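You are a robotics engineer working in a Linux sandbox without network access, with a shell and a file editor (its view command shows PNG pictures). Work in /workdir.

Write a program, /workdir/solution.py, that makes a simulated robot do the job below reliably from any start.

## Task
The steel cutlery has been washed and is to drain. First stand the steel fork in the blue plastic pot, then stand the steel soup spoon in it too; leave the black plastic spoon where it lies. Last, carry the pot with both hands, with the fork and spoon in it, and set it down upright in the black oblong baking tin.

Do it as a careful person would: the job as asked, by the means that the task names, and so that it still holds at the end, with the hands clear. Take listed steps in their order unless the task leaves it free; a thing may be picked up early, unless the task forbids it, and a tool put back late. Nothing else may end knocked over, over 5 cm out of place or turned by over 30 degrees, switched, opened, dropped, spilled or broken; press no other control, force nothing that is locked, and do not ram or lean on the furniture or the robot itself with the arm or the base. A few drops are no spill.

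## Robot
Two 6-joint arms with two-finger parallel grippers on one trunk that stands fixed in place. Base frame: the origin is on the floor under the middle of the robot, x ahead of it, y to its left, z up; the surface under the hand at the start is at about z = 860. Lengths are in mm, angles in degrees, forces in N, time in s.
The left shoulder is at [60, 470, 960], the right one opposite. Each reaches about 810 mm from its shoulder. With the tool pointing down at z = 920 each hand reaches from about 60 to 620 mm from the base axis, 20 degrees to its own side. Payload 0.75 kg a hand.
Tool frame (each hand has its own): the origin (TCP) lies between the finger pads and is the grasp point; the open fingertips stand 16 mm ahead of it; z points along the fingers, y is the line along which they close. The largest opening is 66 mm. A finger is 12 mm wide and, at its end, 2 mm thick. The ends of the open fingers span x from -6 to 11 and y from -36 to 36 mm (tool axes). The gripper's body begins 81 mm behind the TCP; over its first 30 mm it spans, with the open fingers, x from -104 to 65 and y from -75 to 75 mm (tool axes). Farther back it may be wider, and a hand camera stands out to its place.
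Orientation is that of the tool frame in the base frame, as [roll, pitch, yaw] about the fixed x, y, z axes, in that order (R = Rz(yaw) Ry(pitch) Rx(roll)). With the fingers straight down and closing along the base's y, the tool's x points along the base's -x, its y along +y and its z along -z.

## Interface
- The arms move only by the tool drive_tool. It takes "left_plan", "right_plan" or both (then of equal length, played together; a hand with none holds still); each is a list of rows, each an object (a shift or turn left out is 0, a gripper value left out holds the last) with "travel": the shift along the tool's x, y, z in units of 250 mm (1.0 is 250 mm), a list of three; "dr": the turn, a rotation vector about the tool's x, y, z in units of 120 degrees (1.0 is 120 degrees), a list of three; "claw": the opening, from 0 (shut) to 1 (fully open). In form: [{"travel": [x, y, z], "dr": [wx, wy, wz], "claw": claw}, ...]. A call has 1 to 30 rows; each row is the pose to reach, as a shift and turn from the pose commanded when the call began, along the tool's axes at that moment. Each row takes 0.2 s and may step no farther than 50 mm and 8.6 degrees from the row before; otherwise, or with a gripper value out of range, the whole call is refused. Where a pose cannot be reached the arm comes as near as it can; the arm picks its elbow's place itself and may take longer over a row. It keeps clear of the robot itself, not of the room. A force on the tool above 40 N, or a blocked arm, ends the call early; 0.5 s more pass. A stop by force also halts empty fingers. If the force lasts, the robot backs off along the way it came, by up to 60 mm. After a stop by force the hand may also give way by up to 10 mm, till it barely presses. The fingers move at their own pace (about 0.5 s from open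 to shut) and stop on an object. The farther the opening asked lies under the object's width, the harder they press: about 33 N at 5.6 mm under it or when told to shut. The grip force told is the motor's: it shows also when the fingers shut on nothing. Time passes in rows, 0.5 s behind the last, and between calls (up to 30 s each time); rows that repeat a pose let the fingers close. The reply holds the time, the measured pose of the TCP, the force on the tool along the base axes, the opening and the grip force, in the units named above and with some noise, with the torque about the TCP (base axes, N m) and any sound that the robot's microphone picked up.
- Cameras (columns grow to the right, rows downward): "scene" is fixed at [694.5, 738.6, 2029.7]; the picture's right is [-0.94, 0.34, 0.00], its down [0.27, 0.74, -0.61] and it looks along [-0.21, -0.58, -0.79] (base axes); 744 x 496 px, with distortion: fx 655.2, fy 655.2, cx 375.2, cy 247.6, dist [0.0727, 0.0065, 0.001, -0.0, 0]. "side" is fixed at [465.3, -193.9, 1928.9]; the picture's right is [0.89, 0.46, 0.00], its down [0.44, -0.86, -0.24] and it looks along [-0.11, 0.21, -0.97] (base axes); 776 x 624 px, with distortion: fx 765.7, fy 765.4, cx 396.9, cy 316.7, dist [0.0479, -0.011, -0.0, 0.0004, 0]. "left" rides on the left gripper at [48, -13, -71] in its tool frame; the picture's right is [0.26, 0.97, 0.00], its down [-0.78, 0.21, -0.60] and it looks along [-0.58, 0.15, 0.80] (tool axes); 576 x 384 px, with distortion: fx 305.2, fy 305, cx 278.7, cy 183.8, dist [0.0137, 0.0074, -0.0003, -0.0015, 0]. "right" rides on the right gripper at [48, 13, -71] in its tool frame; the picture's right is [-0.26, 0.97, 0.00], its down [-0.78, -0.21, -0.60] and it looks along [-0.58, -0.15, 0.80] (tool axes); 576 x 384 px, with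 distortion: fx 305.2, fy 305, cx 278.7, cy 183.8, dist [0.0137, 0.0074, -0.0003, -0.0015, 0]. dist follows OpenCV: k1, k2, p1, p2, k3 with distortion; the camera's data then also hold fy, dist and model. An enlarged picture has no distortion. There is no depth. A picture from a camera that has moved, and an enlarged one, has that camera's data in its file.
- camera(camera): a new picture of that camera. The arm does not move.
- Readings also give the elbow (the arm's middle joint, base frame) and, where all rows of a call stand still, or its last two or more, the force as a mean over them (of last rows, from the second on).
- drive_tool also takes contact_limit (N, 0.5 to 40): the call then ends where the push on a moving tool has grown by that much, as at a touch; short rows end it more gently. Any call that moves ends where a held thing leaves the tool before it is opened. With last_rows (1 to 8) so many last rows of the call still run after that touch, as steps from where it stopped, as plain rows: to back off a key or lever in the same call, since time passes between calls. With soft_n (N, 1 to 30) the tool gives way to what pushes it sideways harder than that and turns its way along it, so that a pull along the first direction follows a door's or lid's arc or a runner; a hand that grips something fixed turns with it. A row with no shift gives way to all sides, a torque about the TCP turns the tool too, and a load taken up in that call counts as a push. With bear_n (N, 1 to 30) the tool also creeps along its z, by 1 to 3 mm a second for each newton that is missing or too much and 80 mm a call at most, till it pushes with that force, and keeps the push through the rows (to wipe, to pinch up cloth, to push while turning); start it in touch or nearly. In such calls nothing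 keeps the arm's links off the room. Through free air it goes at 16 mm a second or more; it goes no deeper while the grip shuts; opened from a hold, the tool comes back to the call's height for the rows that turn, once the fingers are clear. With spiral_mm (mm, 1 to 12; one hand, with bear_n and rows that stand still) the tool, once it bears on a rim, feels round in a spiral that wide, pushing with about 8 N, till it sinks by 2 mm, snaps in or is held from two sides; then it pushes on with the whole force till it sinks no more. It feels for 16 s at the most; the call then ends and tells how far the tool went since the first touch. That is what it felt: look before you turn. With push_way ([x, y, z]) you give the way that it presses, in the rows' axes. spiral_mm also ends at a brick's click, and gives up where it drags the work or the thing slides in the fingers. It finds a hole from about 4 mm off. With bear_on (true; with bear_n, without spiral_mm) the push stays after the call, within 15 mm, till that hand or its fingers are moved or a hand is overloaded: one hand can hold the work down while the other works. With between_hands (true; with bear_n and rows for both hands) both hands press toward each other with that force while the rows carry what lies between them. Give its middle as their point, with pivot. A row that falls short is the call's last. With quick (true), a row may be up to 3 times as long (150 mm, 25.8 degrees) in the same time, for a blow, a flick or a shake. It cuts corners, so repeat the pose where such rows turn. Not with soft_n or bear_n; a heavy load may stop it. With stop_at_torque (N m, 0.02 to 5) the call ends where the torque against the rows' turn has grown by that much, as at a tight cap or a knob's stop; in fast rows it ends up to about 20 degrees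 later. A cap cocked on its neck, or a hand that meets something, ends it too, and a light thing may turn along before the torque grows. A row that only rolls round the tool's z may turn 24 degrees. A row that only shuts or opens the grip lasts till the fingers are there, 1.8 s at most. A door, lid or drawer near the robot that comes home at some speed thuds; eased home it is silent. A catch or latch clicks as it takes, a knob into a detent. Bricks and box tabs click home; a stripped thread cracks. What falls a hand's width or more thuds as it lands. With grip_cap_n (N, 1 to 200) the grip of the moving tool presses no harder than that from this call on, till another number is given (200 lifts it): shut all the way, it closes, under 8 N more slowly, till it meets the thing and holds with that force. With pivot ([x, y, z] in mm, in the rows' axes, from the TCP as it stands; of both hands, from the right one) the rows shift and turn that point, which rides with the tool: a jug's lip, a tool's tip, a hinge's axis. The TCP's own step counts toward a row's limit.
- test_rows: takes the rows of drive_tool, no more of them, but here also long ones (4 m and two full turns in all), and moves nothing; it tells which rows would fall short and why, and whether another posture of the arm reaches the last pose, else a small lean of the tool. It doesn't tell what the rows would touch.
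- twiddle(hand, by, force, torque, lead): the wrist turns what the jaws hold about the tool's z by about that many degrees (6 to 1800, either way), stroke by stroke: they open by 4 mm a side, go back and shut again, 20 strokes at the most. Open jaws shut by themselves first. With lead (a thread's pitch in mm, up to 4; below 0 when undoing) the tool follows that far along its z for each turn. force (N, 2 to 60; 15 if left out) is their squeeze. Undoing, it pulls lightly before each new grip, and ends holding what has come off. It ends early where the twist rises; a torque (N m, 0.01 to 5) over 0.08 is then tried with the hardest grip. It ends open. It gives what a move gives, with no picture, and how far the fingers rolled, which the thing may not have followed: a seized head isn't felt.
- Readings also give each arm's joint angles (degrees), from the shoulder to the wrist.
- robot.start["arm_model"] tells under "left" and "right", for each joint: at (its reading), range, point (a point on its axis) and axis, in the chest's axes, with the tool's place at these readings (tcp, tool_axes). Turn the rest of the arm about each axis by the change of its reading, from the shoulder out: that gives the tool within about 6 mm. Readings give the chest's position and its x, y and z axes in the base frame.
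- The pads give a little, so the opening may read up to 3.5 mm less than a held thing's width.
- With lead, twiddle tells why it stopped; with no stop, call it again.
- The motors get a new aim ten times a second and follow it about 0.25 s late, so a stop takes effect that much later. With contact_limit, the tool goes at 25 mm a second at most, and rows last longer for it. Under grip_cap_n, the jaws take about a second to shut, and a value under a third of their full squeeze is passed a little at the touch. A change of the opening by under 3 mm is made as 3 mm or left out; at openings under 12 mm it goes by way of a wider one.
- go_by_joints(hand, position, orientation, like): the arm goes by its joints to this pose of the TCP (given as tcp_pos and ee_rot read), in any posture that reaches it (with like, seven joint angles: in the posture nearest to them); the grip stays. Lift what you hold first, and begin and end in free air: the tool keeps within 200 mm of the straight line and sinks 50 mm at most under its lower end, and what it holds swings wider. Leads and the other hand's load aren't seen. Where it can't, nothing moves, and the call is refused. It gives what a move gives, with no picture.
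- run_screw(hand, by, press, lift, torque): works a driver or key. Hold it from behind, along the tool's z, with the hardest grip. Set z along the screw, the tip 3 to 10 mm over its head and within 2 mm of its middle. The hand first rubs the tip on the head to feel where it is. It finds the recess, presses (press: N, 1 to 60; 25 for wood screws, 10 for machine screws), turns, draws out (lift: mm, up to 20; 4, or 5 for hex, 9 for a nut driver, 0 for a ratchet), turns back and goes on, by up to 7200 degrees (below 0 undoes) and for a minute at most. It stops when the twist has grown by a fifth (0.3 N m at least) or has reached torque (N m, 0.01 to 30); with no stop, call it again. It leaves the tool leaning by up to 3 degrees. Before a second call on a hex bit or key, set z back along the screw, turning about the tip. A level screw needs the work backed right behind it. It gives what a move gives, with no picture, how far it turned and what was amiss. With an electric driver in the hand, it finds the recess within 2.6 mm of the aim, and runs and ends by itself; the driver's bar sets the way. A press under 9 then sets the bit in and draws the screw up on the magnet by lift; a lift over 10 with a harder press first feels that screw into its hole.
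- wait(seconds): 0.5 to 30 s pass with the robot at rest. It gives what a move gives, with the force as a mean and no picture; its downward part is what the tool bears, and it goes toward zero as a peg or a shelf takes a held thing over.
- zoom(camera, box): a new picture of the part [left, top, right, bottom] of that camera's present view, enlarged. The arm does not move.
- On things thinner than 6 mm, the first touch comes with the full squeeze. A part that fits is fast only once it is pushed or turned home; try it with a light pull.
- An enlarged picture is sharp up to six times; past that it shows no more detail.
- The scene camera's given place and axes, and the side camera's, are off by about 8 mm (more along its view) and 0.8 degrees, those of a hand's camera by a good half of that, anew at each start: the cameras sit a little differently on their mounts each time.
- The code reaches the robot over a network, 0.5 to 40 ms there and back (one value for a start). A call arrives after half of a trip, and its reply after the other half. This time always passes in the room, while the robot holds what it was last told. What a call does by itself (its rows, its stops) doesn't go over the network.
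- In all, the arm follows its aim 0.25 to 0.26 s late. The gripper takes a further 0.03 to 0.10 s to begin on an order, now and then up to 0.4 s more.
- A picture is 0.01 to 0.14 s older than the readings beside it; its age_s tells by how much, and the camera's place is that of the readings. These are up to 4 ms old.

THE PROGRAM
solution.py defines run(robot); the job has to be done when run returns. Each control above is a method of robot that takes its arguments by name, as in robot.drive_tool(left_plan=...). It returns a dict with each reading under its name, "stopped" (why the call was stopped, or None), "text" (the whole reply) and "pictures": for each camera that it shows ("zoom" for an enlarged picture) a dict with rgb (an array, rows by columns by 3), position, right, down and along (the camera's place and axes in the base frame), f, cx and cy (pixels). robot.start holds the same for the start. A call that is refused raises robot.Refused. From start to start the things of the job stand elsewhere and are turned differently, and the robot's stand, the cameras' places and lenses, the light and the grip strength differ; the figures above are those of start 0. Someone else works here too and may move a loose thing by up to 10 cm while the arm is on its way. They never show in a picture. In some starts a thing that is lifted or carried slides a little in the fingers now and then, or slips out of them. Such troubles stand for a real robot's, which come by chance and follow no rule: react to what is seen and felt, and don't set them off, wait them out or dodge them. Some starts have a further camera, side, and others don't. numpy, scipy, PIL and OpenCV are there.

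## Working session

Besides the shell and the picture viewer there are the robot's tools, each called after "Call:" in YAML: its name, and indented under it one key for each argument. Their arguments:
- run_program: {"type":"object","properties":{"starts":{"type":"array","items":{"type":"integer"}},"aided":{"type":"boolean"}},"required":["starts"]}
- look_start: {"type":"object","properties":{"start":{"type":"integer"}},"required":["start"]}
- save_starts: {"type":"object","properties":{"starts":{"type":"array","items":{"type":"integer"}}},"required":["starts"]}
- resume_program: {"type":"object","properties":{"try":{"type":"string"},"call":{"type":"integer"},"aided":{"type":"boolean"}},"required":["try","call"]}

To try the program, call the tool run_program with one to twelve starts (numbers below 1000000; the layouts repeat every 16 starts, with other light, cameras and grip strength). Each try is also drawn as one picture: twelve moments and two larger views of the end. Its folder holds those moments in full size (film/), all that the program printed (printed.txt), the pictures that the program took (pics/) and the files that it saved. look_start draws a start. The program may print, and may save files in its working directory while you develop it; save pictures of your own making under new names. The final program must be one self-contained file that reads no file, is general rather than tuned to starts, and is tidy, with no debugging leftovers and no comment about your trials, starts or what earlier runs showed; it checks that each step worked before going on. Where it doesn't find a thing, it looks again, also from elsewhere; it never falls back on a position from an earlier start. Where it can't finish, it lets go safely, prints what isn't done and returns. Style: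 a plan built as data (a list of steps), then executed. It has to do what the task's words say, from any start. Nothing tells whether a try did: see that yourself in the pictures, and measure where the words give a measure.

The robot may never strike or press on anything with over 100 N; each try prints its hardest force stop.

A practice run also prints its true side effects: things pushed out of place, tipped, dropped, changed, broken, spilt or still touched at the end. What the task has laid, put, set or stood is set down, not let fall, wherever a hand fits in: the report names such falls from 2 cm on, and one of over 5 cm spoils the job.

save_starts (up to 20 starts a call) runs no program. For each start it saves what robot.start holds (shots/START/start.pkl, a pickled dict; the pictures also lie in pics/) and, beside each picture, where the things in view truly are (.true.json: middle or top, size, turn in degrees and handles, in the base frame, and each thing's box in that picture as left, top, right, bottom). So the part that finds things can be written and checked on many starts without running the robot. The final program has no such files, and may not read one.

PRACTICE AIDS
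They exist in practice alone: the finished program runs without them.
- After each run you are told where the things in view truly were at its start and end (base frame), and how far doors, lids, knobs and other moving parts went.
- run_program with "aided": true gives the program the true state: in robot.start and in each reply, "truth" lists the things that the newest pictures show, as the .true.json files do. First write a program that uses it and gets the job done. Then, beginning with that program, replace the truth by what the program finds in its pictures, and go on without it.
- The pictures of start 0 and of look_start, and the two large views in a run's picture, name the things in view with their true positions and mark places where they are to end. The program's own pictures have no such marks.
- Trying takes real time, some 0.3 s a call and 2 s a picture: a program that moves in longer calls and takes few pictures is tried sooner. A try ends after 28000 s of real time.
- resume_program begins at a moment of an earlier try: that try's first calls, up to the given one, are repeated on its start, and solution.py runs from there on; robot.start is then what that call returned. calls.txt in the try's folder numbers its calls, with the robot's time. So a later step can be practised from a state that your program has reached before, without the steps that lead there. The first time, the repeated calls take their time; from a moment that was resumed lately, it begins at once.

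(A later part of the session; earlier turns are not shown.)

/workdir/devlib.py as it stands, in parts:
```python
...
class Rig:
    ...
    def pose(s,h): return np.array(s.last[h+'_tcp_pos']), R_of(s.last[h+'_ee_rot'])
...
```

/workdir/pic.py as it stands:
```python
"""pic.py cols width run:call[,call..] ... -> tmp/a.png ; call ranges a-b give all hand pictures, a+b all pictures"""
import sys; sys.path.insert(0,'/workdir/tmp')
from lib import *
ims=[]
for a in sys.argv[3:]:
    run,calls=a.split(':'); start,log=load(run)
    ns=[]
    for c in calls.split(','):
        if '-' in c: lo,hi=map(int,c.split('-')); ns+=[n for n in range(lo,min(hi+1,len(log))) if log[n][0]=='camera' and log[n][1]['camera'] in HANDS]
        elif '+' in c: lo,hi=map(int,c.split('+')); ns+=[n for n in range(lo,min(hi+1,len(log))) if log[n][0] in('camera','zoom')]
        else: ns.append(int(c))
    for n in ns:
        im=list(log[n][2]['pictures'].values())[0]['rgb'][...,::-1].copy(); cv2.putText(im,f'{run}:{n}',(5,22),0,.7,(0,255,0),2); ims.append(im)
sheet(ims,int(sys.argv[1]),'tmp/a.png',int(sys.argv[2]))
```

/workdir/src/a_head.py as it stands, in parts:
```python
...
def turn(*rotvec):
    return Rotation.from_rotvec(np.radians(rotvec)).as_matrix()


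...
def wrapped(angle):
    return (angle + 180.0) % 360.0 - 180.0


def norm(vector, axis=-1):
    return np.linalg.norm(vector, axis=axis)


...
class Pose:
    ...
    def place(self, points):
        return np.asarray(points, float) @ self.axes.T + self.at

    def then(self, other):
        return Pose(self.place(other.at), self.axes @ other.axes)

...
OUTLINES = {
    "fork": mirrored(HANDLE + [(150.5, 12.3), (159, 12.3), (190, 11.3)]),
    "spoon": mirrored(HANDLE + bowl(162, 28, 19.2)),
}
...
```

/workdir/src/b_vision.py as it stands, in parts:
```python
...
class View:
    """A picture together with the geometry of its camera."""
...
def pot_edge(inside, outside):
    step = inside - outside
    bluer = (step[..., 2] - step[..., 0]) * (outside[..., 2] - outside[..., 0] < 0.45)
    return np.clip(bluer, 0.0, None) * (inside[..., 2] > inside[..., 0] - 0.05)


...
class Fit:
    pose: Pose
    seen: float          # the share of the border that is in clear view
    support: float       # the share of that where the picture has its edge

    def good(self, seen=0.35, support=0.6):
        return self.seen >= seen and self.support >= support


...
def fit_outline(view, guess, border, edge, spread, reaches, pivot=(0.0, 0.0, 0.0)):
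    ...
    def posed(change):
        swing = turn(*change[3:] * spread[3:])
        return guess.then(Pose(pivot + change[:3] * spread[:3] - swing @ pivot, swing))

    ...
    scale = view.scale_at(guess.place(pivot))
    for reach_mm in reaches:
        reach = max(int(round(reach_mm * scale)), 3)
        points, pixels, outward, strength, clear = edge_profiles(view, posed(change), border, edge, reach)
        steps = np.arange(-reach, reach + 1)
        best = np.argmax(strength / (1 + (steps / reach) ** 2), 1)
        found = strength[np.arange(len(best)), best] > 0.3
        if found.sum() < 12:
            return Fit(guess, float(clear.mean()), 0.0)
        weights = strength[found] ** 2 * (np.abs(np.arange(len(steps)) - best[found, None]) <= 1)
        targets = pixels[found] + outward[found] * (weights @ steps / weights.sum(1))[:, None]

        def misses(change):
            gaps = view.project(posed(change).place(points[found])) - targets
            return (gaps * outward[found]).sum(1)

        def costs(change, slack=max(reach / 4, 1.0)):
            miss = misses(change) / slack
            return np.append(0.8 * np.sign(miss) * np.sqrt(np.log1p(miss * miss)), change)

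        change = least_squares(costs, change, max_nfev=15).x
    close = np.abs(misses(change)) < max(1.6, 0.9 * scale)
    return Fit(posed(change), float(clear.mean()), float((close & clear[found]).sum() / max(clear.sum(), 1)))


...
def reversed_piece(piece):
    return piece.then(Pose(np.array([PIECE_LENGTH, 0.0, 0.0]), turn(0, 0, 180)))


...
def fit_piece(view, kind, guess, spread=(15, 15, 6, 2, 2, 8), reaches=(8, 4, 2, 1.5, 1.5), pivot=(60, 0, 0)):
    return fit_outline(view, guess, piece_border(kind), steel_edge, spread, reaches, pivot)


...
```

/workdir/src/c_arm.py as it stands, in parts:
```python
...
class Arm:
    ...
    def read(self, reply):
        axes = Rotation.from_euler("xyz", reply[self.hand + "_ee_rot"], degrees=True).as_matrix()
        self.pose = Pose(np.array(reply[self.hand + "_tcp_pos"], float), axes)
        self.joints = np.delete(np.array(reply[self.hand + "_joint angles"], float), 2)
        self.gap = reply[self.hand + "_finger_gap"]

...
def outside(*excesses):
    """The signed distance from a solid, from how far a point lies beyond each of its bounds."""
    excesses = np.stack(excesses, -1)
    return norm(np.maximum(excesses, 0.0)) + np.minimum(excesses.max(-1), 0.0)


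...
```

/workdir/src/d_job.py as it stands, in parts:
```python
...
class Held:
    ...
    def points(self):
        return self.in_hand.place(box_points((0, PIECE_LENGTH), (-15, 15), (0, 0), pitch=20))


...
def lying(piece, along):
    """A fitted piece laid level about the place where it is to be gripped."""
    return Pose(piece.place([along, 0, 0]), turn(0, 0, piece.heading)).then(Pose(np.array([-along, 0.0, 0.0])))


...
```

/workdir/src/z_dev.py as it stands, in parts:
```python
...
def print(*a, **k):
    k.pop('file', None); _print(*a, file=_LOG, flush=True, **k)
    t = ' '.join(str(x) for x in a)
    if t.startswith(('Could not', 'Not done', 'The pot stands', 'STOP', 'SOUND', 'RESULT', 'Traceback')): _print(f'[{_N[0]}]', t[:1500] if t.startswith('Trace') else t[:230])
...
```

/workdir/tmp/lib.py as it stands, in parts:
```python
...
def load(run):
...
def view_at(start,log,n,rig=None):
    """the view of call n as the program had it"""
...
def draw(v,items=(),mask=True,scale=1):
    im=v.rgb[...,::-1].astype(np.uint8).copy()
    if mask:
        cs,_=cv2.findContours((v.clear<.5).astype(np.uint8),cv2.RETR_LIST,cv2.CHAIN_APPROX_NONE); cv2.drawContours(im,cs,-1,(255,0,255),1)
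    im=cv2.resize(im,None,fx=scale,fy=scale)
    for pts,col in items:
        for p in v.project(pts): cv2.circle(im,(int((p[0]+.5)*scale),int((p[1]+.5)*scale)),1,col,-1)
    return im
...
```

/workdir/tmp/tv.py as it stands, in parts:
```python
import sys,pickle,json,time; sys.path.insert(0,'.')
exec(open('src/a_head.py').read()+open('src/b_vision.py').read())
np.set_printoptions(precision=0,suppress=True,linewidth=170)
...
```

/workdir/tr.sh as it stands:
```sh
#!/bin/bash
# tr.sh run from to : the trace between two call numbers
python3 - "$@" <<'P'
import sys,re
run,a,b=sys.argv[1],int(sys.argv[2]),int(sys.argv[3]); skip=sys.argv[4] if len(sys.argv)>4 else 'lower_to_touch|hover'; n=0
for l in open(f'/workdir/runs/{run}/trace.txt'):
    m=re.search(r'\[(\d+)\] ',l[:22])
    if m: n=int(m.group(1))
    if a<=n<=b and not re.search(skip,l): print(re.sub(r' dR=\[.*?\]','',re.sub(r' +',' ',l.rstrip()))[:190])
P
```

```bash
cd /workdir && python3 - <<'E'
import re
p='src/b_vision.py'; s=open(p).read()
s=s.replace('''    step = inside - outside
    on_orange = outside[..., 0] - outside[..., 1] > 0.14
    return np.where(on_orange, np.clip(4.0 * (step[..., 1] - step[..., 0]), 0.0, None), 0.4 * norm(step))
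''','''    step = inside - outside
    redness = outside[..., 0] - outside[..., 1]
    return np.maximum(4.0 * (step[..., 1] - step[..., 0]) * (redness > 0.03), 0.4 * norm(step) * (redness < 0.14))
''')
s=s.replace('''    seen: float          # the share of the border that is in clear view
    support: float       # the share of that where the picture has its edge

''','''    points: np.ndarray   # along the border, in the thing's axes
    clear: np.ndarray    # whether each is in clear view
    met: np.ndarray      # whether the picture has its edge there

    @property
    def seen(self):
        return self.clear.mean()

    @property
    def support(self):
        return (self.met & self.clear).sum() / max(self.clear.sum(), 1)

    def part(self, chosen):
        return Fit(self.pose, self.points[chosen], self.clear[chosen], self.met[chosen])

''')
s=s.replace('''            return Fit(guess, float(clear.mean()), 0.0)
''','''            return Fit(guess, points, clear, np.zeros_like(found))
''')
s=s.replace('''    close = np.abs(misses(change)) < max(1.6, 0.9 * scale)
    return Fit(posed(change), float(clear.mean()), float((close & clear[found]).sum() / max(clear.sum(), 1)))
''','''    met = found.copy()
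    met[found] = np.abs(misses(change)) < max(1.6, 0.9 * scale)
    return Fit(posed(change), points, clear, met)
''')
open(p,'w').write(s)
E
cat > tmp/ev.py <<'E'
import sys; sys.path.insert(0,'/workdir/tmp')
from lib import *
def mk(d):
    pic=dict(d['pic']); pic['rgb']=cv2.imread(pic['file'])[...,::-1]; v=View(pic); v.eye=d['eye']
    v.clear=np.unpackbits(d['clear'])[:v.clear.size].reshape(v.clear.shape).astype(np.float32); return v
if __name__=='__main__':
  res=[]
  for d in pickle.load(open(sys.argv[1],'rb')):
    v=mk(d); g=Pose(*d['guess'])
    fits={name:max((fit_piece(v,name,p) for p in (g,reversed_piece(g))),key=lambda f:f.support) for name in OUTLINES}
    f=fits[d['kind']]; o=fits['fork' if d['kind']=='spoon' else 'spoon']
    x,y=f.points[:,0],f.points[:,1]
    parts=[f.part(m) for m in ((x<134)&(y>0),(x<134)&(y<0),(x>=134)&(y>0),(x>=134)&(y<0),x<3)]
    res.append({**{k:d[k] for k in ('run','n','tag','kind','lab','other')},'seen':f.seen,'sup':f.support,'osup':o.support,'parts':[(p.seen,p.support) for p in parts],'rev':d['yaw'] is not None and abs(wrapped(f.pose.heading-d['yaw']))>90})
  pickle.dump(res,open(sys.argv[1]+'.res','wb'))
E
time (python3 tmp/ev.py tmp/ds1.pkl & python3 tmp/ev.py tmp/ds2.pkl; wait)
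cat > tmp/ev2.py <<'E'
import pickle,numpy as np
R=pickle.load(open('tmp/ds1.pkl.res','rb'))+pickle.load(open('tmp/ds2.pkl.res','rb'))
def show(r): print(r['run'][4:],r['n'],r['tag'],r['kind'],'OTHER' if r['other'] else '','REV' if r['rev'] and r['lab'] else '',f"{r['seen']:.2f}/{r['sup']:.2f} o{r['osup']:.2f}",' '.join(f'{a:.1f}/{b:.2f}' for a,b in r['parts']))
P=[r for r in R if r['lab']]; N=[r for r in R if not r['lab']]
print(len(P),len(N))
print('positives, lowest'); [show(r) for r in sorted(P,key=lambda r:r['sup']-max(r['osup']-.1,0)*0)[:45]]
print('negatives, highest'); [show(r) for r in sorted([r for r in N if r['seen']>.5 and r['sup']>=r['osup']],key=lambda r:-r['sup'])[:30]]
E
python3 tmp/ev2.py
```

```text
148 809
positives, lowest
start5 14 hand928 fork   1.00/0.12 o0.16 1.0/0.00 1.0/0.14 1.0/0.12 1.0/0.38 1.0/0.19
start8 8 zoom fork  REV 1.00/0.31 o0.28 1.0/0.47 1.0/0.33 1.0/0.03 1.0/0.26 1.0/0.00
start4 71 zoom spoon  REV 1.00/0.36 o0.37 1.0/0.11 1.0/0.88 1.0/0.16 1.0/0.08 1.0/0.00
start4 73 zoom spoon  REV 1.00/0.36 o0.38 1.0/0.11 1.0/0.89 1.0/0.14 1.0/0.08 1.0/0.00
start3 19 zoom fork   1.00/0.37 o0.36 1.0/0.16 1.0/0.71 1.0/0.25 1.0/0.24 1.0/0.00
start9 123 hand925 fork  REV 1.00/0.38 o0.50 1.0/0.57 1.0/0.42 1.0/0.40 1.0/0.04 1.0/0.78
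start5 8 zoom fork   0.98/0.38 o0.40 1.0/0.26 1.0/0.78 1.0/0.05 0.9/0.13 1.0/0.22
start9 20 zoom fork   1.00/0.39 o0.36 1.0/0.30 1.0/0.81 1.0/0.06 1.0/0.08 1.0/0.44
start5 20 zoom fork   0.92/0.39 o0.28 1.0/0.21 1.0/0.78 0.7/0.14 0.8/0.14 1.0/0.22
start4 65 zoom spoon   1.00/0.40 o0.40 1.0/0.70 1.0/0.26 1.0/0.30 1.0/0.16 1.0/0.44
start9 55 zoom fork   1.00/0.41 o0.37 1.0/0.73 1.0/0.27 1.0/0.14 1.0/0.30 1.0/0.00
start3 76 zoom spoon   0.98/0.41 o0.60 1.0/0.42 1.0/0.72 0.9/0.06 1.0/0.06 1.0/0.22
start7 83 hand931 spoon   1.00/0.42 o0.44 1.0/0.75 1.0/0.38 1.0/0.03 1.0/0.03 1.0/0.38
start7 8 zoom fork   1.00/0.42 o0.53 1.0/0.71 1.0/0.34 1.0/0.31 1.0/0.11 1.0/0.00
start9 65 hand894 fork  REV 1.00/0.46 o0.47 1.0/0.43 1.0/0.47 1.0/0.28 1.0/0.66 1.0/0.44
start9 20 zoom fork   1.00/0.46 o0.36 1.0/0.78 1.0/0.32 1.0/0.30 1.0/0.29 1.0/0.00
start8 85 hand932 spoon   1.00/0.47 o0.58 1.0/0.82 1.0/0.35 1.0/0.16 1.0/0.22 1.0/0.00
start9 55 zoom fork   1.00/0.50 o0.52 1.0/0.77 1.0/0.60 1.0/0.11 1.0/0.14 1.0/0.11
start1 127 zoom spoon   1.00/0.51 o0.67 1.0/0.71 1.0/0.79 1.0/0.05 1.0/0.03 1.0/0.00
start4 8 zoom fork   1.00/0.52 o0.36 1.0/0.55 1.0/0.82 1.0/0.19 1.0/0.21 1.0/0.33
start9 149 hand924 fork   1.00/0.52 o0.53 1.0/0.64 1.0/0.58 1.0/0.13 1.0/0.45 1.0/1.00
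start8 89 hand901 spoon  REV 0.65/0.53 o0.56 1.0/0.14 1.0/1.00 0.2/0.11 0.1/0.17 1.0/0.75
start9 123 hand925 fork  REV 1.00/0.54 o0.45 1.0/0.44 1.0/0.70 1.0/0.33 1.0/0.63 1.0/0.00
start9 127 hand893 fork  REV 1.00/0.54 o0.45 1.0/0.40 1.0/0.70 1.0/0.37 1.0/0.66 1.0/0.70
start6 8 zoom spoon   1.00/0.55 o0.63 1.0/0.81 1.0/0.80 1.0/0.06 1.0/0.05 1.0/0.38
start9 149 hand924 fork  REV 1.00/0.56 o0.53 1.0/0.47 1.0/0.69 1.0/0.43 1.0/0.63 1.0/0.10
start9 61 hand925 fork   1.00/0.60 o0.45 1.0/0.68 1.0/0.74 1.0/0.03 1.0/0.62 1.0/0.14
start8 18 hand898 fork   1.00/0.60 o0.54 1.0/0.77 1.0/0.74 1.0/0.16 1.0/0.28 1.0/0.15
start8 14 hand924 fork   1.00/0.62 o0.59 1.0/0.78 1.0/0.79 1.0/0.12 1.0/0.30 1.0/0.31
start1 11 hand1022 fork   1.00/0.62 o0.60 1.0/0.82 1.0/0.81 1.0/0.06 1.0/0.32 1.0/0.45
start1 24 hand1026 fork   1.00/0.62 o0.63 1.0/0.82 1.0/0.82 1.0/0.12 1.0/0.24 1.0/0.45
start7 10 hand1024 fork   1.00/0.63 o0.62 1.0/0.82 1.0/0.78 1.0/0.29 1.0/0.18 1.0/0.45
start6 17 hand927 fork   1.00/0.64 o0.60 1.0/0.78 1.0/0.79 1.0/0.28 1.0/0.25 1.0/0.31
start8 10 hand1026 fork   1.00/0.64 o0.58 1.0/0.80 1.0/0.84 1.0/0.18 1.0/0.24 1.0/0.45
start9 209 hand1028 spoon   1.00/0.64 o0.60 1.0/0.80 1.0/0.81 1.0/0.29 1.0/0.29 1.0/0.40
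start3 30 hand896 fork   1.00/0.65 o0.48 1.0/0.79 1.0/0.75 1.0/0.35 1.0/0.34 1.0/0.25
start6 9 zoom fork   0.95/0.65 o0.62 1.0/0.80 1.0/0.82 0.9/0.29 0.8/0.23 1.0/0.50
start5 10 hand1029 fork   1.00/0.65 o0.65 1.0/0.80 1.0/0.82 1.0/0.32 1.0/0.27 1.0/0.45
start6 12 hand1022 fork   1.00/0.65 o0.55 1.0/0.80 1.0/0.81 1.0/0.29 1.0/0.33 1.0/0.45
start9 10 hand1033 fork   1.00/0.65 o0.59 1.0/0.83 1.0/0.79 1.0/0.29 1.0/0.30 1.0/0.45
start1 32 hand899 fork   0.89/0.67 o0.60 1.0/0.71 1.0/0.74 0.6/0.26 0.6/0.57 1.0/0.00
start9 26 hand931 fork   1.00/0.67 o0.58 1.0/0.81 1.0/0.81 1.0/0.34 1.0/0.31 1.0/0.31
start4 14 hand927 fork   1.00/0.67 o0.56 1.0/0.81 1.0/0.77 1.0/0.06 1.0/0.72 1.0/0.31
start4 18 hand894 fork   1.00/0.67 o0.55 1.0/0.79 1.0/0.70 1.0/0.30 1.0/0.68 1.0/0.15
start3 26 hand929 fork   1.00/0.70 o0.57 1.0/0.82 1.0/0.82 1.0/0.34 1.0/0.50 1.0/0.36
negatives, highest
start3 73 zoom fork OTHER  0.57/1.00 o1.00 0.9/1.00 0.9/1.00 0.0/0.00 0.0/0.00 1.0/1.00
start3 74 zoom fork OTHER  0.67/1.00 o1.00 1.0/1.00 1.0/1.00 0.0/0.00 0.0/0.00 1.0/1.00
start9 22 hand1024 spoon   0.68/1.00 o0.87 0.7/1.00 0.7/1.00 0.3/1.00 1.0/1.00 0.0/0.00
start9 57 hand1025 spoon   0.75/1.00 o0.82 0.6/1.00 0.7/1.00 1.0/1.00 1.0/1.00 1.0/1.00
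start6 131 hand996 spoon   0.66/0.90 o0.88 0.8/0.92 0.8/0.97 0.2/0.71 0.3/0.45 1.0/0.62
start8 89 hand901 spoon   1.00/0.86 o0.69 1.0/0.90 1.0/0.90 1.0/0.79 1.0/0.79 1.0/0.08
start8 85 hand932 spoon   1.00/0.85 o0.67 1.0/0.89 1.0/0.87 1.0/0.79 1.0/0.79 1.0/0.09
start3 86 hand929 spoon   1.00/0.83 o0.66 1.0/0.87 1.0/0.86 1.0/0.74 1.0/0.76 1.0/0.15
start9 65 hand894 fork   0.61/0.82 o0.81 0.5/1.00 0.5/1.00 1.0/0.45 1.0/0.48 0.0/0.00
start9 65 hand894 spoon   0.63/0.82 o0.82 0.5/1.00 0.5/1.00 1.0/0.21 1.0/0.76 0.0/0.00
start4 18 hand894 fork   0.65/0.82 o0.72 0.6/1.00 0.5/1.00 1.0/0.52 1.0/0.35 0.0/0.00
start6 131 hand996 fork   0.98/0.81 o0.79 0.9/0.71 1.0/1.00 1.0/0.55 1.0/0.89 0.4/1.00
start7 88 hand896 spoon   1.00/0.81 o0.65 1.0/0.88 1.0/0.85 1.0/0.69 1.0/0.65 1.0/0.15
start9 352 hand1151 spoon   1.00/0.80 o0.64 1.0/0.41 1.0/1.00 1.0/1.00 1.0/1.00 1.0/0.78
start1 32 hand899 fork   0.92/0.80 o0.76 0.9/0.95 0.9/0.97 1.0/0.39 1.0/0.41 0.0/0.00
start9 22 hand1024 fork   1.00/0.79 o0.66 1.0/0.87 1.0/0.86 1.0/0.61 1.0/0.56 1.0/0.00
start9 61 hand925 spoon OTHER  1.00/0.77 o0.62 1.0/0.99 1.0/0.97 1.0/0.09 1.0/0.45 1.0/1.00
start6 131 hand996 fork   1.00/0.77 o0.60 1.0/0.66 1.0/1.00 1.0/0.41 1.0/0.83 1.0/0.88
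start9 127 hand893 fork   0.78/0.77 o0.71 0.7/0.85 0.7/0.90 1.0/0.48 1.0/0.54 0.0/0.00
start9 149 hand924 spoon OTHER  1.00/0.75 o0.59 1.0/0.99 1.0/0.97 1.0/0.16 1.0/0.27 1.0/1.00
start6 131 hand996 fork   1.00/0.74 o0.63 1.0/0.96 1.0/0.44 1.0/0.92 1.0/0.72 1.0/0.12
start4 14 hand927 fork   0.54/0.72 o0.48 1.0/0.87 0.5/0.51 0.4/0.56 0.0/0.00 1.0/0.33
start9 127 hand893 spoon   0.56/0.72 o0.58 0.5/0.88 0.4/0.92 1.0/0.23 1.0/0.55 0.0/0.00
start5 10 hand1029 fork   0.76/0.71 o0.66 0.9/0.92 1.0/0.49 0.1/1.00 0.9/0.77 0.2/1.00
start6 22 hand899 fork   1.00/0.71 o0.57 1.0/0.80 1.0/0.80 1.0/0.45 1.0/0.48 1.0/0.14
start1 100 hand923 spoon   0.53/0.71 o0.43 0.2/0.07 0.2/0.00 1.0/0.95 1.0/0.98 0.0/0.00
start9 57 hand1025 fork   1.00/0.71 o0.63 1.0/0.79 1.0/0.78 1.0/0.52 1.0/0.50 1.0/0.00
start9 79 zoom fork OTHER  1.00/0.70 o0.59 1.0/0.92 1.0/0.93 1.0/0.25 1.0/0.25 1.0/0.27
start3 90 hand898 spoon   1.00/0.70 o0.65 1.0/0.76 1.0/0.75 1.0/0.53 1.0/0.61 1.0/0.08
start9 116 zoom fork OTHER  1.00/0.70 o0.51 1.0/0.99 1.0/0.99 1.0/0.11 1.0/0.11 1.0/1.00<string>:280: RuntimeWarning: Mean of empty slice.
numpy/_core/_methods.py:144: RuntimeWarning: invalid value encountered in scalar divide
  ret = ret.dtype.type(ret / rcount)

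real	1m25.420s
user	2m32.106s
sys	0m0.571s
```

```bash
cd /workdir && cat > tmp/ev2.py <<'E'
import pickle,numpy as np,collections
R=pickle.load(open('tmp/ds1.pkl.res','rb'))+pickle.load(open('tmp/ds2.pkl.res','rb'))
def show(r): print(r['run'][4:],r['n'],r['tag'],r['kind'],'OTHER' if r['other'] else '','REV' if r['rev'] and r['lab'] else '',f"{r['seen']:.2f}/{r['sup']:.2f} o{r['osup']:.2f}",' '.join(f'{a:.1f}/{b:.2f}' for a,b in r['parts']))
G=collections.defaultdict(list)
for r in R: G[r['run'],r['n'],r['kind']].append(r)
P=[max([r for r in g if r['lab']],key=lambda r:r['sup']*r['seen']) for g in G.values() if any(r['lab'] for r in g)]
N=[r for g in G.values() if not any(r['lab'] for r in g) for r in g]
print(len(P),len(N))
print('positives, lowest'); [show(r) for r in sorted(P,key=lambda r:r['sup'])[:30]]
print('positives, low margin'); [show(r) for r in sorted(P,key=lambda r:r['sup']-r['osup'])[:12]]
print('negatives, highest'); [show(r) for r in sorted([r for r in N if r['seen']>.5 and r['sup']>r['osup']],key=lambda r:-r['sup'])[:24]]
E
python3 tmp/ev2.py 2>/dev/null
```

```text
84 625
positives, lowest
start5 14 hand928 fork   1.00/0.12 o0.16 1.0/0.00 1.0/0.14 1.0/0.12 1.0/0.38 1.0/0.19
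start9 149 hand924 fork  REV 1.00/0.56 o0.53 1.0/0.47 1.0/0.69 1.0/0.43 1.0/0.63 1.0/0.10
start7 14 hand930 fork   1.00/0.80 o0.73 1.0/1.00 1.0/1.00 1.0/0.29 1.0/0.32 1.0/1.00
start7 19 hand898 fork   0.95/0.85 o0.74 1.0/1.00 0.9/1.00 1.0/0.42 1.0/0.37 0.2/1.00
start3 8 zoom fork   1.00/0.88 o0.70 1.0/1.00 1.0/1.00 1.0/0.58 1.0/0.70 1.0/1.00
start6 9 zoom fork   1.00/0.88 o0.73 1.0/1.00 1.0/0.95 1.0/0.54 1.0/0.84 1.0/0.67
start1 11 hand1022 fork   1.00/0.89 o0.73 1.0/1.00 1.0/1.00 1.0/0.47 1.0/0.79 1.0/1.00
start7 8 zoom fork   1.00/0.90 o0.72 1.0/1.00 1.0/1.00 1.0/0.78 1.0/0.57 1.0/1.00
start4 8 zoom fork   1.00/0.90 o0.69 1.0/1.00 1.0/1.00 1.0/0.89 1.0/0.53 1.0/1.00
start1 24 hand1026 fork   1.00/0.91 o0.73 1.0/1.00 1.0/1.00 1.0/0.61 1.0/0.78 1.0/1.00
start5 8 zoom fork   1.00/0.91 o0.69 1.0/1.00 1.0/1.00 1.0/0.89 1.0/0.57 1.0/1.00
start9 20 zoom fork   1.00/0.91 o0.69 1.0/1.00 1.0/1.00 1.0/0.89 1.0/0.57 1.0/1.00
start9 8 zoom fork   1.00/0.92 o0.71 1.0/1.00 1.0/1.00 1.0/0.83 1.0/0.66 1.0/1.00
start8 10 hand1026 fork   1.00/0.92 o0.75 1.0/1.00 1.0/1.00 1.0/0.64 1.0/0.84 1.0/1.00
start9 61 hand925 fork   1.00/0.92 o0.79 1.0/1.00 1.0/1.00 1.0/0.74 1.0/0.71 1.0/1.00
start1 21 zoom fork   1.00/0.93 o0.69 1.0/1.00 1.0/1.00 1.0/0.83 1.0/0.73 1.0/1.00
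start5 20 zoom fork   1.00/0.93 o0.68 1.0/1.00 1.0/1.00 1.0/0.76 1.0/0.82 1.0/1.00
start9 65 hand894 fork   0.90/0.93 o0.77 0.9/1.00 0.8/1.00 1.0/0.70 1.0/0.78 0.0/0.00
start1 32 hand899 fork   1.00/0.94 o0.74 1.0/1.00 1.0/1.00 1.0/0.73 1.0/0.80 1.0/1.00
start4 14 hand927 fork   1.00/0.94 o0.75 1.0/1.00 1.0/1.00 1.0/0.70 1.0/0.84 1.0/1.00
start9 123 hand925 fork   1.00/0.94 o0.75 1.0/1.00 1.0/1.00 1.0/0.71 1.0/0.84 1.0/1.00
start3 30 hand896 fork   0.99/0.94 o0.81 1.0/1.00 1.0/1.00 1.0/0.76 1.0/0.80 0.8/1.00
start6 12 hand1022 fork   1.00/0.94 o0.75 1.0/1.00 1.0/1.00 1.0/0.79 1.0/0.81 1.0/1.00
start6 17 hand927 fork   1.00/0.94 o0.80 1.0/1.00 1.0/1.00 1.0/0.80 1.0/0.77 1.0/1.00
start8 14 hand924 fork   1.00/0.94 o0.73 1.0/1.00 1.0/1.00 1.0/0.74 1.0/0.84 1.0/1.00
start9 127 hand893 fork   1.00/0.94 o0.78 1.0/1.00 1.0/1.00 1.0/0.75 1.0/0.79 1.0/1.00
start1 28 hand923 fork   1.00/0.95 o0.72 1.0/1.00 1.0/1.00 1.0/0.81 1.0/0.81 1.0/1.00
start8 18 hand898 fork   1.00/0.95 o0.75 1.0/1.00 1.0/1.00 1.0/0.76 1.0/0.83 1.0/1.00
start3 26 hand929 fork   1.00/0.95 o0.79 1.0/1.00 1.0/1.00 1.0/0.84 1.0/0.82 1.0/1.00
start4 10 hand1026 fork   1.00/0.95 o0.74 1.0/1.00 1.0/1.00 1.0/0.79 1.0/0.88 1.0/1.00
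positives, low margin
start5 14 hand928 fork   1.00/0.12 o0.16 1.0/0.00 1.0/0.14 1.0/0.12 1.0/0.38 1.0/0.19
start3 73 zoom spoon   0.56/1.00 o1.00 0.8/1.00 0.8/1.00 0.0/0.00 0.0/0.00 1.0/1.00
start3 74 zoom spoon   0.67/1.00 o1.00 1.0/1.00 1.0/1.00 0.0/1.00 0.0/1.00 1.0/1.00
start9 149 hand924 fork  REV 1.00/0.56 o0.53 1.0/0.47 1.0/0.69 1.0/0.43 1.0/0.63 1.0/0.10
start7 14 hand930 fork   1.00/0.80 o0.73 1.0/1.00 1.0/1.00 1.0/0.29 1.0/0.32 1.0/1.00
start9 203 zoom spoon   0.84/1.00 o0.90 1.0/1.00 1.0/1.00 0.5/1.00 0.5/1.00 1.0/1.00
start7 19 hand898 fork   0.95/0.85 o0.74 1.0/1.00 0.9/1.00 1.0/0.42 1.0/0.37 0.2/1.00
start9 14 hand930 fork   0.31/0.99 o0.85 0.3/1.00 0.3/1.00 0.5/0.93 0.0/0.00 0.0/0.00
start3 30 hand896 fork   0.99/0.94 o0.81 1.0/1.00 1.0/1.00 1.0/0.76 1.0/0.80 0.8/1.00
start6 17 hand927 fork   1.00/0.94 o0.80 1.0/1.00 1.0/1.00 1.0/0.80 1.0/0.77 1.0/1.00
start9 61 hand925 fork   1.00/0.92 o0.79 1.0/1.00 1.0/1.00 1.0/0.74 1.0/0.71 1.0/1.00
start6 9 zoom fork   1.00/0.88 o0.73 1.0/1.00 1.0/0.95 1.0/0.54 1.0/0.84 1.0/0.67
negatives, highest
start9 22 hand1024 spoon   0.68/1.00 o0.87 0.7/1.00 0.7/1.00 0.3/1.00 1.0/1.00 0.0/0.00
start9 57 hand1025 spoon   0.75/1.00 o0.82 0.6/1.00 0.7/1.00 1.0/1.00 1.0/1.00 1.0/1.00
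start6 131 hand996 spoon   0.66/0.90 o0.88 0.8/0.92 0.8/0.97 0.2/0.71 0.3/0.45 1.0/0.62
start6 131 hand996 fork   0.98/0.81 o0.79 0.9/0.71 1.0/1.00 1.0/0.55 1.0/0.89 0.4/1.00
start9 352 hand1151 spoon   1.00/0.80 o0.64 1.0/0.41 1.0/1.00 1.0/1.00 1.0/1.00 1.0/0.78
start9 61 hand925 spoon OTHER  1.00/0.77 o0.62 1.0/0.99 1.0/0.97 1.0/0.09 1.0/0.45 1.0/1.00
start6 131 hand996 fork   1.00/0.77 o0.60 1.0/0.66 1.0/1.00 1.0/0.41 1.0/0.83 1.0/0.88
start9 149 hand924 spoon OTHER  1.00/0.75 o0.59 1.0/0.99 1.0/0.97 1.0/0.16 1.0/0.27 1.0/1.00
start6 131 hand996 fork   1.00/0.74 o0.63 1.0/0.96 1.0/0.44 1.0/0.92 1.0/0.72 1.0/0.12
start9 127 hand893 spoon   0.56/0.72 o0.58 0.5/0.88 0.4/0.92 1.0/0.23 1.0/0.55 0.0/0.00
start9 79 zoom fork OTHER  1.00/0.70 o0.59 1.0/0.92 1.0/0.93 1.0/0.25 1.0/0.25 1.0/0.27
start9 116 zoom fork OTHER  1.00/0.70 o0.51 1.0/0.99 1.0/0.99 1.0/0.11 1.0/0.11 1.0/1.00
start6 143 hand1028 fork   1.00/0.69 o0.58 1.0/0.62 1.0/0.71 1.0/0.71 1.0/0.76 1.0/0.33
start1 83 zoom fork   1.00/0.68 o0.36 1.0/0.99 1.0/0.99 1.0/0.06 1.0/0.05 1.0/1.00
start8 81 hand1023 fork OTHER  1.00/0.68 o0.60 1.0/0.67 1.0/0.96 1.0/0.39 1.0/0.31 1.0/0.69
start1 127 zoom fork   1.00/0.67 o0.37 1.0/0.99 1.0/0.99 1.0/0.03 1.0/0.03 1.0/1.00
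start6 143 hand1028 spoon   1.00/0.67 o0.61 1.0/0.59 1.0/0.92 1.0/0.56 1.0/0.40 1.0/0.45
start6 89 hand1027 spoon   1.00/0.65 o0.60 1.0/0.58 1.0/0.85 1.0/0.50 1.0/0.54 1.0/0.45
start6 89 hand1027 fork   1.00/0.65 o0.59 1.0/0.58 1.0/0.68 1.0/0.68 1.0/0.70 1.0/0.23
start7 83 hand931 fork   0.58/0.64 o0.57 0.7/0.98 0.9/0.37 0.1/0.67 0.4/0.61 0.0/0.00
start3 77 zoom fork   1.00/0.64 o0.49 1.0/0.93 1.0/0.57 1.0/0.11 1.0/0.75 1.0/0.33
start5 34 hand1030 spoon   1.00/0.64 o0.57 1.0/0.75 1.0/0.79 1.0/0.11 1.0/0.60 1.0/0.45
start1 94 hand1029 fork   0.51/0.63 o0.61 0.8/0.61 0.8/0.66 0.0/0.00 0.0/0.00 1.0/0.38
start1 28 hand923 spoon OTHER  0.87/0.63 o0.46 1.0/0.76 1.0/0.75 0.5/0.11 0.6/0.23 1.0/0.36
```

```bash
cd /workdir && cat > tmp/t5.py <<'E'
import sys; sys.path.insert(0,'/workdir/tmp')
from lib import *
start,log=load('011_start5')
v,rig=view_at(start,log,14)
piece=lying(Pose(np.array([274.7,261.9,872.3]),turn(0,0,-12)),28)
spread=(15,15,8,2,3,5)
fits=[fit_piece(v,'fork',piece.then(Pose(np.array([x,y,0.]))),spread) for x,y in product((0.,-15,15),(0.,-10.,10.))]
for f in fits: print(f.pose.at,f.pose.heading,f.seen,f.support)
f=max(fits,key=lambda f:f.support)
im=draw(v,[(f.pose.place(f.points[f.met]),(0,200,0)),(f.pose.place(f.points[~f.met]),(0,0,255))],scale=5)
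cv2.imwrite('tmp/a.png',im[350:1150,1000:1900])
print(v.rgb[150,265:305:2].astype(int))
E
python3 tmp/t5.py
```

```text
[274.6 254.8 873.7] -12.248656478876121 1.0 0.9681818181818181
[274.9 254.7 873.5] -12.231398819934608 1.0 0.9681818181818181
[274.3 268.8 874.2] -9.920105747453073 1.0 0.11363636363636363
[274.2 254.9 873.9] -12.260598959932425 1.0 0.9727272727272728
[283.1 253.1 875.4] -12.47447040274705 1.0 0.9
[266.5 270.5 877.4] -10.05237022767598 1.0 0.12272727272727273
[275.3 254.6 873.3] -12.226717618845617 1.0 0.9681818181818181
[275.1 254.6 873.3] -12.216145746308328 1.0 0.9772727272727273
[315.9 244.2 878.2] -7.94177741072697 1.0 0.35909090909090907
[[243 228 229]
 [243 228 229]
 [242 225 228]
 [242 228 231]
 [241 231 235]
 [237 233 239]
 [229 236 245]
 [231 240 252]
 [233 241 253]
 [226 235 246]
 [229 239 250]
 [228 240 250]
 [230 240 249]
 [233 240 249]
 [212 205 210]
 [208 196 197]
 [211 195 196]
 [220 200 198]
 [226 203 200]
 [228 203 196]]
```

View /workdir/tmp/a.png

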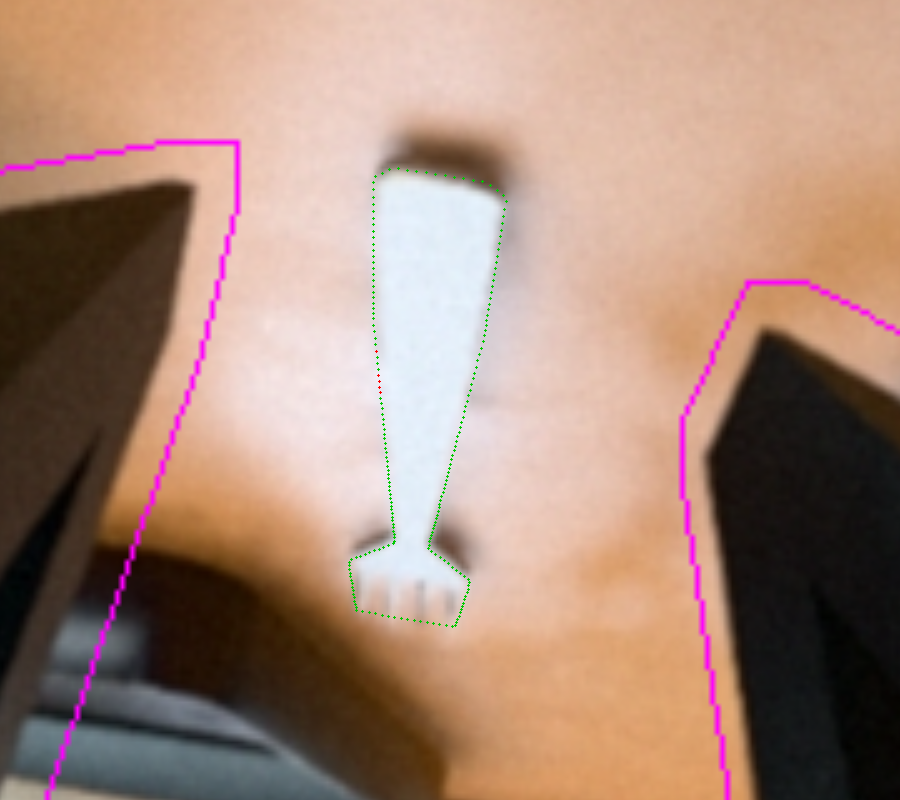

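```bash
cd /workdir && grep -nE "STOP|Could|^== |SOUND" runs/011_start9/trace.txt | cut -c1-200; grep -B4 -A6 "left the tool" runs/011_start9/trace.txt | grep -v STOP | sed 's/  */ /g; s/dR=\[[^]]*\]//' | cut -c1-190; grep -B4 -A4 "left the tool\|not in the hand" runs/011_start1/trace.txt | grep -v STOP| sed 's/  */ /g; s/dR=\[[^]]*\]//' | cut -c1-190
python3 - <<'E'
import json,collections,numpy as np
A=collections.defaultdict(list)
for s in range(16):
    t={}
    for c in ['scene','side','left','right']:
        try:
            for th in json.load(open(f'shots/{s}/pics/000_{c}.true.json'))['things']: t[th['name']]=th
        except FileNotFoundError: pass
    for n,th in t.items():
        if 'centre' in th: A[n].append(th['centre']+list(th.get('size',[0,0,0])))
for n,a in A.items():
    a=np.array(a,float); print(n,len(a),'min',a.min(0)[:3],'max',a.max(0)[:3],'size',a[0,3:], 'min|y|',np.abs(a[:,1]).min())
E
```

```text
1:== pick up the fork
21:Could not pick up the fork: the fork is no longer under the hand.
22:== pick up the fork
55:== stand the fork in the pot
56:STOP time: 62.9 | left_tcp_pos: [227.3, 308.9, 1056.4] | left_ee_rot: [179.7, 9.9, 89.0] | left_contact_force: [-0.4, 0.2, 1.1] | left_wrist_torque: [0.13, 0.11, -0.01] | left_finger_gap: 0.0 | lef
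58:Could not stand the fork in the pot: stopped in row 6 (left hand): the held thing left the tool; the commanded pose is now the measured one.
59:== stand the fork in the pot
61:Could not stand the fork in the pot: the fork is not in the hand.
62:== pick up the fork
85:STOP time: 90.6 | left_tcp_pos: [214.0, 378.2, 876.8] | left_ee_rot: [179.7, 9.6, 85.4] | left_contact_force: [-0.8, 3.6, 6.4] | left_wrist_torque: [-0.02, -0.13, 0.05] | left_finger_gap: 27.4 | le
87:Could not pick up the fork: stopped in row 2 (left hand): the force on the tool passed its limit at 40 N (the readings are from after the stop); the commanded pose is now the measured one.
88:== pick up the fork
121:STOP time: 128.3 | left_tcp_pos: [213.5, 378.9, 932.5] | left_ee_rot: [179.9, 9.8, 85.7] | left_contact_force: [-0.1, 1.9, 0.9] | left_wrist_torque: [-0.04, 0.26, -0.02] | left_finger_gap: 0.0 | l
123:Could not pick up the fork: stopped in row 6 (left hand): the held thing left the tool; the commanded pose is now the measured one.
124:== stand the fork in the pot
126:Could not stand the fork in the pot: the fork is not in the hand.
127:== pick up the fork
157:STOP time: 160.1 | left_tcp_pos: [215.7, 395.7, 876.8] | left_ee_rot: [179.4, 10.1, 86.4] | left_contact_force: [-7.2, 5.9, 31.0] | left_wrist_torque: [0.43, 0.28, -0.13] | left_finger_gap: 28.8 |
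159:Could not pick up the fork: stopped in row 2 (left hand): the force on the tool passed its limit at 42 N (the readings are from after the stop); the commanded pose is now the measured one.
160:== pick up the fork
190:== stand the fork in the pot
237:== pick up the spoon
269:== stand the spoon in the pot
324:== take the pot in both hands
362:== set the pot down in the tin
453:== take the left hand away
454:== take the right hand away
[47] t=60.6 move<pick_up l n=8 p=[227.6 308.4 946.5] d=[ 0.7 0.1 -0.8]  F=[1.7, -3.5, -10.2] gap=12.2 g=28.3
== stand the fork in the pot
[48] t=62.9 move<rise<stand_in_pot l n=7 p=[ 227.3 308.9 1056.4] d=[ 0.1 0.1 -0. ]  F=[-0.4, 0.2, 1.1] gap=0.0 g=21.9
Could not stand the fork in the pot: stopped in row 6 (left hand): the held thing left the tool; the commanded pose is now the measured one.
== stand the fork in the pot
[49] t=64.0 move<rise<stand_in_pot l n=3 p=[ 228.4 307.9 1060.8] d=[ 1.2 -0.9 0.8]  F=[-0.7, -1.2, -7.0] gap=0.0 g=22.3
Could not stand the fork in the pot: the fork is not in the hand.
== pick up the fork
[50] t=65.1 move<rise<park l n=3 p=[ 228.5 307.8 1061.2] d=[ 1.3 -1. 1.2]  F=[0.0, -0.4, -6.8] gap=0.0 g=21.9
[51] t=68.6 travel<park<survey l n=15 p=[ 120.1 329.1 1076.4] d=[ 0.1 -0.9 1.4]  F=[6.0, -7.3, 5.7] gap=0.0 g=21.9
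--
[104] t=124.0 move<hover<pick_up l n=2 p=[214.1 378.3 877.5] d=[ 1.3 -0.3 -0.1]  F=[-1.2, 1.0, 7.3] gap=26.6 g=0.1
[105] t=126.1 grip<pick_up l n=7 p=[214. 378.4 877.2] d=[ 1.2 -0.2 -0.4]  F=[0.4, 1.5, 9.0] gap=11.5 g=27.7
[106] t=128.3 move<pick_up l n=8 p=[213.5 378.9 932.5] d=[ 0. 0.1 -0.2]  F=[-0.1, 1.9, 0.9] gap=0.0 g=21.6
Could not pick up the fork: stopped in row 6 (left hand): the held thing left the tool; the commanded pose is now the measured one.
== stand the fork in the pot
[107] t=130.4 move<rise<stand_in_pot l n=8 p=[ 214.2 379.8 1062.4] d=[0.7 1. 2.4]  F=[-6.8, 1.1, -8.7] gap=0.0 g=22.2
Could not stand the fork in the pot: the fork is not in the hand.
== pick up the fork
[108] t=135.2 travel<park<survey l n=21 p=[ 120.1 330.1 1076.4] d=[0.1 0.1 1.4]  F=[2.6, -2.4, -5.7] gap=0.0 g=21.9
 TRUTH [110] fork ([212.0, 325.0, 864.0], -92.0, 180) [860.0, 867.0]
[118] t=158.3 move<hover<pick_up r n=2 p=[290.9 -74.9 875.6] d=[1.2 0.6 0.7]  F=[1.3, 0.0, 5.1] gap=27.0 g=0.0
[119] t=160.5 grip<pick_up r n=7 p=[289.9 -74.6 875.1] d=[0.2 0.9 0.2]  F=[0.0, 1.6, 5.3] gap=11.6 g=32.9
[120] t=162.6 move<pick_up r n=8 p=[289.7 -76. 927. ] d=[-35.8 -59.1 49.7]  F=[-0.5, -1.6, -1.2] gap=0.0 g=25.8
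Could not pick up the spoon: stopped in row 6 (right hand): the held thing left the tool; the commanded pose is now the measured one.
== stand the spoon in the pot
[121] t=165.4 move<rise<stand_in_pot r n=11 p=[ 326.1 -19. 1070.8] d=[ 0.6 -2.1 10.8]  F=[-14.1, -22.4, -11.8] gap=0.0 g=25.3
Could not stand the spoon in the pot: the spoon is not in the hand.
== pick up the spoon
[122] t=172.0 travel<park<survey r n=30 p=[ 152.4 -265.1 1109.8] d=[32.4 64.9 34.8]  F=[5.3, 9.5, 6.1] gap=0.0 g=25.5
[123] t=174.5 travel<park<survey r n=10 p=[ 119.3 -331. 1077.8] d=[-0.7 -1. 2.8]  F=[4.8, 7.7, 7.9] gap=0.0 g=25.9
 TRUTH [125] soup spoon ([274.0, -122.0, 863.0], -107.0, 1) [857.0, 868.0]
fork 16 min [258. 112. 863.] max [364. 234. 863.] size [190.  20.   8.] min|y| 112.0
cutlery pot 16 min [265. -48. 918.] max [388. 177. 918.] size [ 96.  91. 115.] min|y| 0.0
soup spoon 16 min [ 244. -199.  862.] max [427.  46. 863.] size [190.  30.   8.] min|y| 46.0
pie tin 16 min [554. -80. 877.] max [646. 204. 877.] size [300. 240.  35.] min|y| 13.0
salad spoon 16 min [323. 300. 863.] max [380. 400. 863.] size [200.  32.   8.] min|y| 300.0
drinking bottle cap 3 min [ 600.  510. 1077.] max [ 600.  510. 1077.] size [68. 68. 40.] min|y| 510.0
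```

```bash
cd /workdir && ./tr.sh 011_start9 60 106 zzz | grep -v "best_of\|TRUTH" | cut -c1-150; ./tr.sh 011_start9 10 16
```

```text
[60] t=79.6 move<settle<home_in l n=9 p=[218. 435.2 925.1] d=[1.1 1.4 0.4] F=[-2.2, -1.8, 7.5] gap=35.6 g=0.0
[64] t=82.1 move<settle<home_in l n=7 p=[213.7 378.2 893.7] d=[0.9 0.5 1.1] F=[0.6, 2.7, 7.8] gap=35.6 g=0.1
[66] t=83.9 move<pick_up l n=4 p=[214.5 377.9 882.9] d=[ 1. 0.2 -0. ] F=[0.9, -1.6, 6.4] gap=26.6 g=0.1
[67] t=84.8 move<lower_to_touch<pick_up l n=2 p=[214. 377.9 881.4] d=[0.5 0.2 0.1] F=[-1.7, 2.0, 6.9] gap=26.6 g=0.0
[68] t=85.8 move<lower_to_touch<pick_up l n=2 p=[214. 377.8 880.4] d=[0.5 0.1 0.7] F=[-0.3, 1.5, 8.1] gap=26.6 g=0.1
[69] t=86.7 move<lower_to_touch<pick_up l n=2 p=[213.5 378.1 878.8] d=[-0. 0.4 0.7] F=[-0.6, -1.0, 8.1] gap=26.6 g=0.0
[70] t=87.6 move<lower_to_touch<pick_up l n=2 p=[213.8 378.2 877. ] d=[0.3 0.5 0.5] F=[-4.1, 2.9, 12.5] gap=27.0 g=0.5
[71] t=88.5 move<lower_to_touch<pick_up l n=2 p=[214.2 378.2 877. ] d=[0.7 0.5 2.1] F=[-7.5, 6.7, 24.1] gap=27.7 g=2.6
[72] t=89.4 move<lower_to_touch<pick_up l n=2 p=[214.3 378.2 876.8] d=[0.8 0.5 3.5] F=[-6.1, 6.9, 32.1] gap=27.7 g=3.2
STOP time: 90.6 | left_tcp_pos: [214.0, 378.2, 876.8] | left_ee_rot: [179.7, 9.6, 85.4] | left_contact_force: [-0.8, 3.6, 6.4] | left_wrist_torque: [-
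[73] t=90.6 move<lower_to_touch<pick_up l n=2 p=[214. 378.2 876.8] d=[ 0.2 -0.1 0.1] F=[-0.8, 3.6, 6.4] gap=27.4 g=2.3
Could not pick up the fork: stopped in row 2 (left hand): the force on the tool passed its limit at 40 N (the readings are from after the stop); the c
== pick up the fork
[74] t=93.1 move<rise<park l n=10 p=[ 215.1 379.5 1059.4] d=[ 1.3 1.2 -0.6] F=[-5.2, 0.0, -7.3] gap=26.6 g=0.0
[75] t=97.8 travel<park<survey l n=21 p=[ 120.4 330.1 1076.6] d=[0.4 0.1 1.6] F=[2.5, -3.6, -5.1] gap=26.6 g=0.0
 [79] recognise ['fork'] -> None
 [80] recognise ['fork'] -> None
 [81] recognise ['fork'] -> None
 [82] recognise ['fork'] -> None
 [83] recognise ['fork'] -> <[214.1 416.5 862.5] h-93 t1.3>
 [83] survey [] -> {pot: <[384.3 105.1 859.8] h0 t0.0>, tin: <[591.3 79.2 857.9] h89 t0.9>, fork: <[215. 420. 862.5] h-93 t1.3>}
 [83] choose_grasp [] -> Grasp(left s42 a10)
[84] t=106.8 travel<home_in<pick_up l n=26 p=[ 216.9 450.7 1025.2] d=[0.2 0.8 1.1] F=[-1.6, -1.8, 4.9] gap=65.9 g=0.0
 [85] recognise ['fork'] -> <[216.3 424.4 868.7] h-94 t2.5>
 [85] choose_grasp [] -> Grasp(left s42 a10)
[88] t=110.2 move<settle<home_in l n=9 p=[218.1 433.8 925.1] d=[1.2 0.2 1. ] F=[-1.3, -1.4, 7.6] gap=35.6 g=0.0
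[92] t=112.8 move<settle<home_in l n=7 p=[214.4 378.2 893.5] d=[ 1.4 -0.2 0.5] F=[0.2, 2.3, 7.9] gap=35.6 g=0.1
[94] t=114.7 move<pick_up l n=4 p=[213.8 378.1 883.8] d=[ 1. -0.5 0.2] F=[-0.9, -0.8, 7.3] gap=26.6 g=0.2
[95] t=115.6 move<lower_to_touch<pick_up l n=2 p=[213.7 378.4 882.2] d=[ 0.9 -0.2 0.2] F=[-1.4, -1.2, 6.7] gap=26.6 g=0.1
[96] t=116.5 move<lower_to_touch<pick_up l n=2 p=[213.6 378.5 881.2] d=[ 0.8 -0.1 0.8] F=[0.1, 1.7, 7.7] gap=26.6 g=0.1
[97] t=117.5 move<lower_to_touch<pick_up l n=2 p=[213.2 378.7 878. ] d=[ 0.4 0.1 -0.8] F=[2.3, 1.8, 5.3] gap=26.6 g=0.0
[98] t=118.4 move<lower_to_touch<pick_up l n=2 p=[213.1 378.4 877.5] d=[ 0.3 -0.2 0.3] F=[-0.2, 1.5, 8.7] gap=26.6 g=0.1
[99] t=119.3 move<lower_to_touch<pick_up l n=2 p=[213.2 378.6 876.9] d=[0.4 0. 1.3] F=[-4.8, 2.0, 14.6] gap=27.0 g=0.7
[100] t=120.2 move<lower_to_touch<pick_up l n=2 p=[213.5 378.6 876.8] d=[0.7 0. 2.8] F=[-4.3, 7.6, 25.6] gap=27.4 g=1.6
[101] t=121.3 move<hover<pick_up l n=3 p=[213.8 378.9 884.3] d=[1. 0.3 0.7] F=[2.6, 0.8, -10.5] gap=26.6 g=0.1
[102] t=122.2 move<hover<pick_up l n=2 p=[213.5 378.4 881.4] d=[ 0.7 -0.2 0.8] F=[-0.9, -1.9, 7.9] gap=26.6 g=0.2
[103] t=123.1 move<hover<pick_up l n=2 p=[214.3 378.3 877.7] d=[ 1.5 -0.3 -0.3] F=[-0.6, 1.5, 7.2] gap=26.6 g=0.0
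[104] t=124.0 move<hover<pick_up l n=2 p=[214.1 378.3 877.5] d=[ 1.3 -0.3 -0.1] F=[-1.2, 1.0, 7.3] gap=26.6 g=0.1
[105] t=126.1 grip<pick_up l n=7 p=[214. 378.4 877.2] d=[ 1.2 -0.2 -0.4] F=[0.4, 1.5, 9.0] gap=11.5 g=27.7
STOP time: 128.3 | left_tcp_pos: [213.5, 378.9, 932.5] | left_ee_rot: [179.9, 9.8, 85.7] | left_contact_force: [-0.1, 1.9, 0.9] | left_wrist_torque: [
[106] t=128.3 move<pick_up l n=8 p=[213.5 378.9 932.5] d=[ 0. 0.1 -0.2] F=[-0.1, 1.9, 0.9] gap=0.0 g=21.6
Could not pick up the fork: stopped in row 6 (left hand): the held thing left the tool; the commanded pose is now the measured one.
== stand the fork in the pot
 [10] recognise ['fork'] -> <[295.4 283.1 873.8] h-91 t2.7>
 [10] choose_grasp [] -> Grasp(left s42 a10)
[13] t=23.8 move<settle<home_in l n=10 p=[296.6 293.1 930.2] d=[1. 0.7 1.1] F=[-0.3, -0.8, 7.0] gap=36.0 g=0.0
 TRUTH [14] fork ([253.0, 221.0, 863.0], -90.0, 1) [857.0, 868.0]
 [14] best_of home_in 1.00/0.00 0.90/0.00 1.00/0.00 1.00/0.06 0.91/0.00 1.00/0.09 1.00/0.00 0.92/0.00 1.00/0.00 [] -> None
Could not pick up the fork: the fork is no longer under the hand.
== pick up the fork
[15] t=26.1 move<rise<park l n=8 p=[ 296.8 293.3 1060.2] d=[1.2 0.9 0.2] F=[1.8, -1.7, -7.8] gap=36.0 g=0.0
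[16] t=30.0 travel<park<survey l n=17 p=[ 119.7 329.7 1075.6] d=[-0.3 -0.3 0.6] F=[5.1, -7.5, 5.1] gap=36.0 g=0.0
```

```bash
cd /workdir && python3 pic.py 4 480 011_start9:10-150 011_start8:100-125
```

```text
(no output)
```

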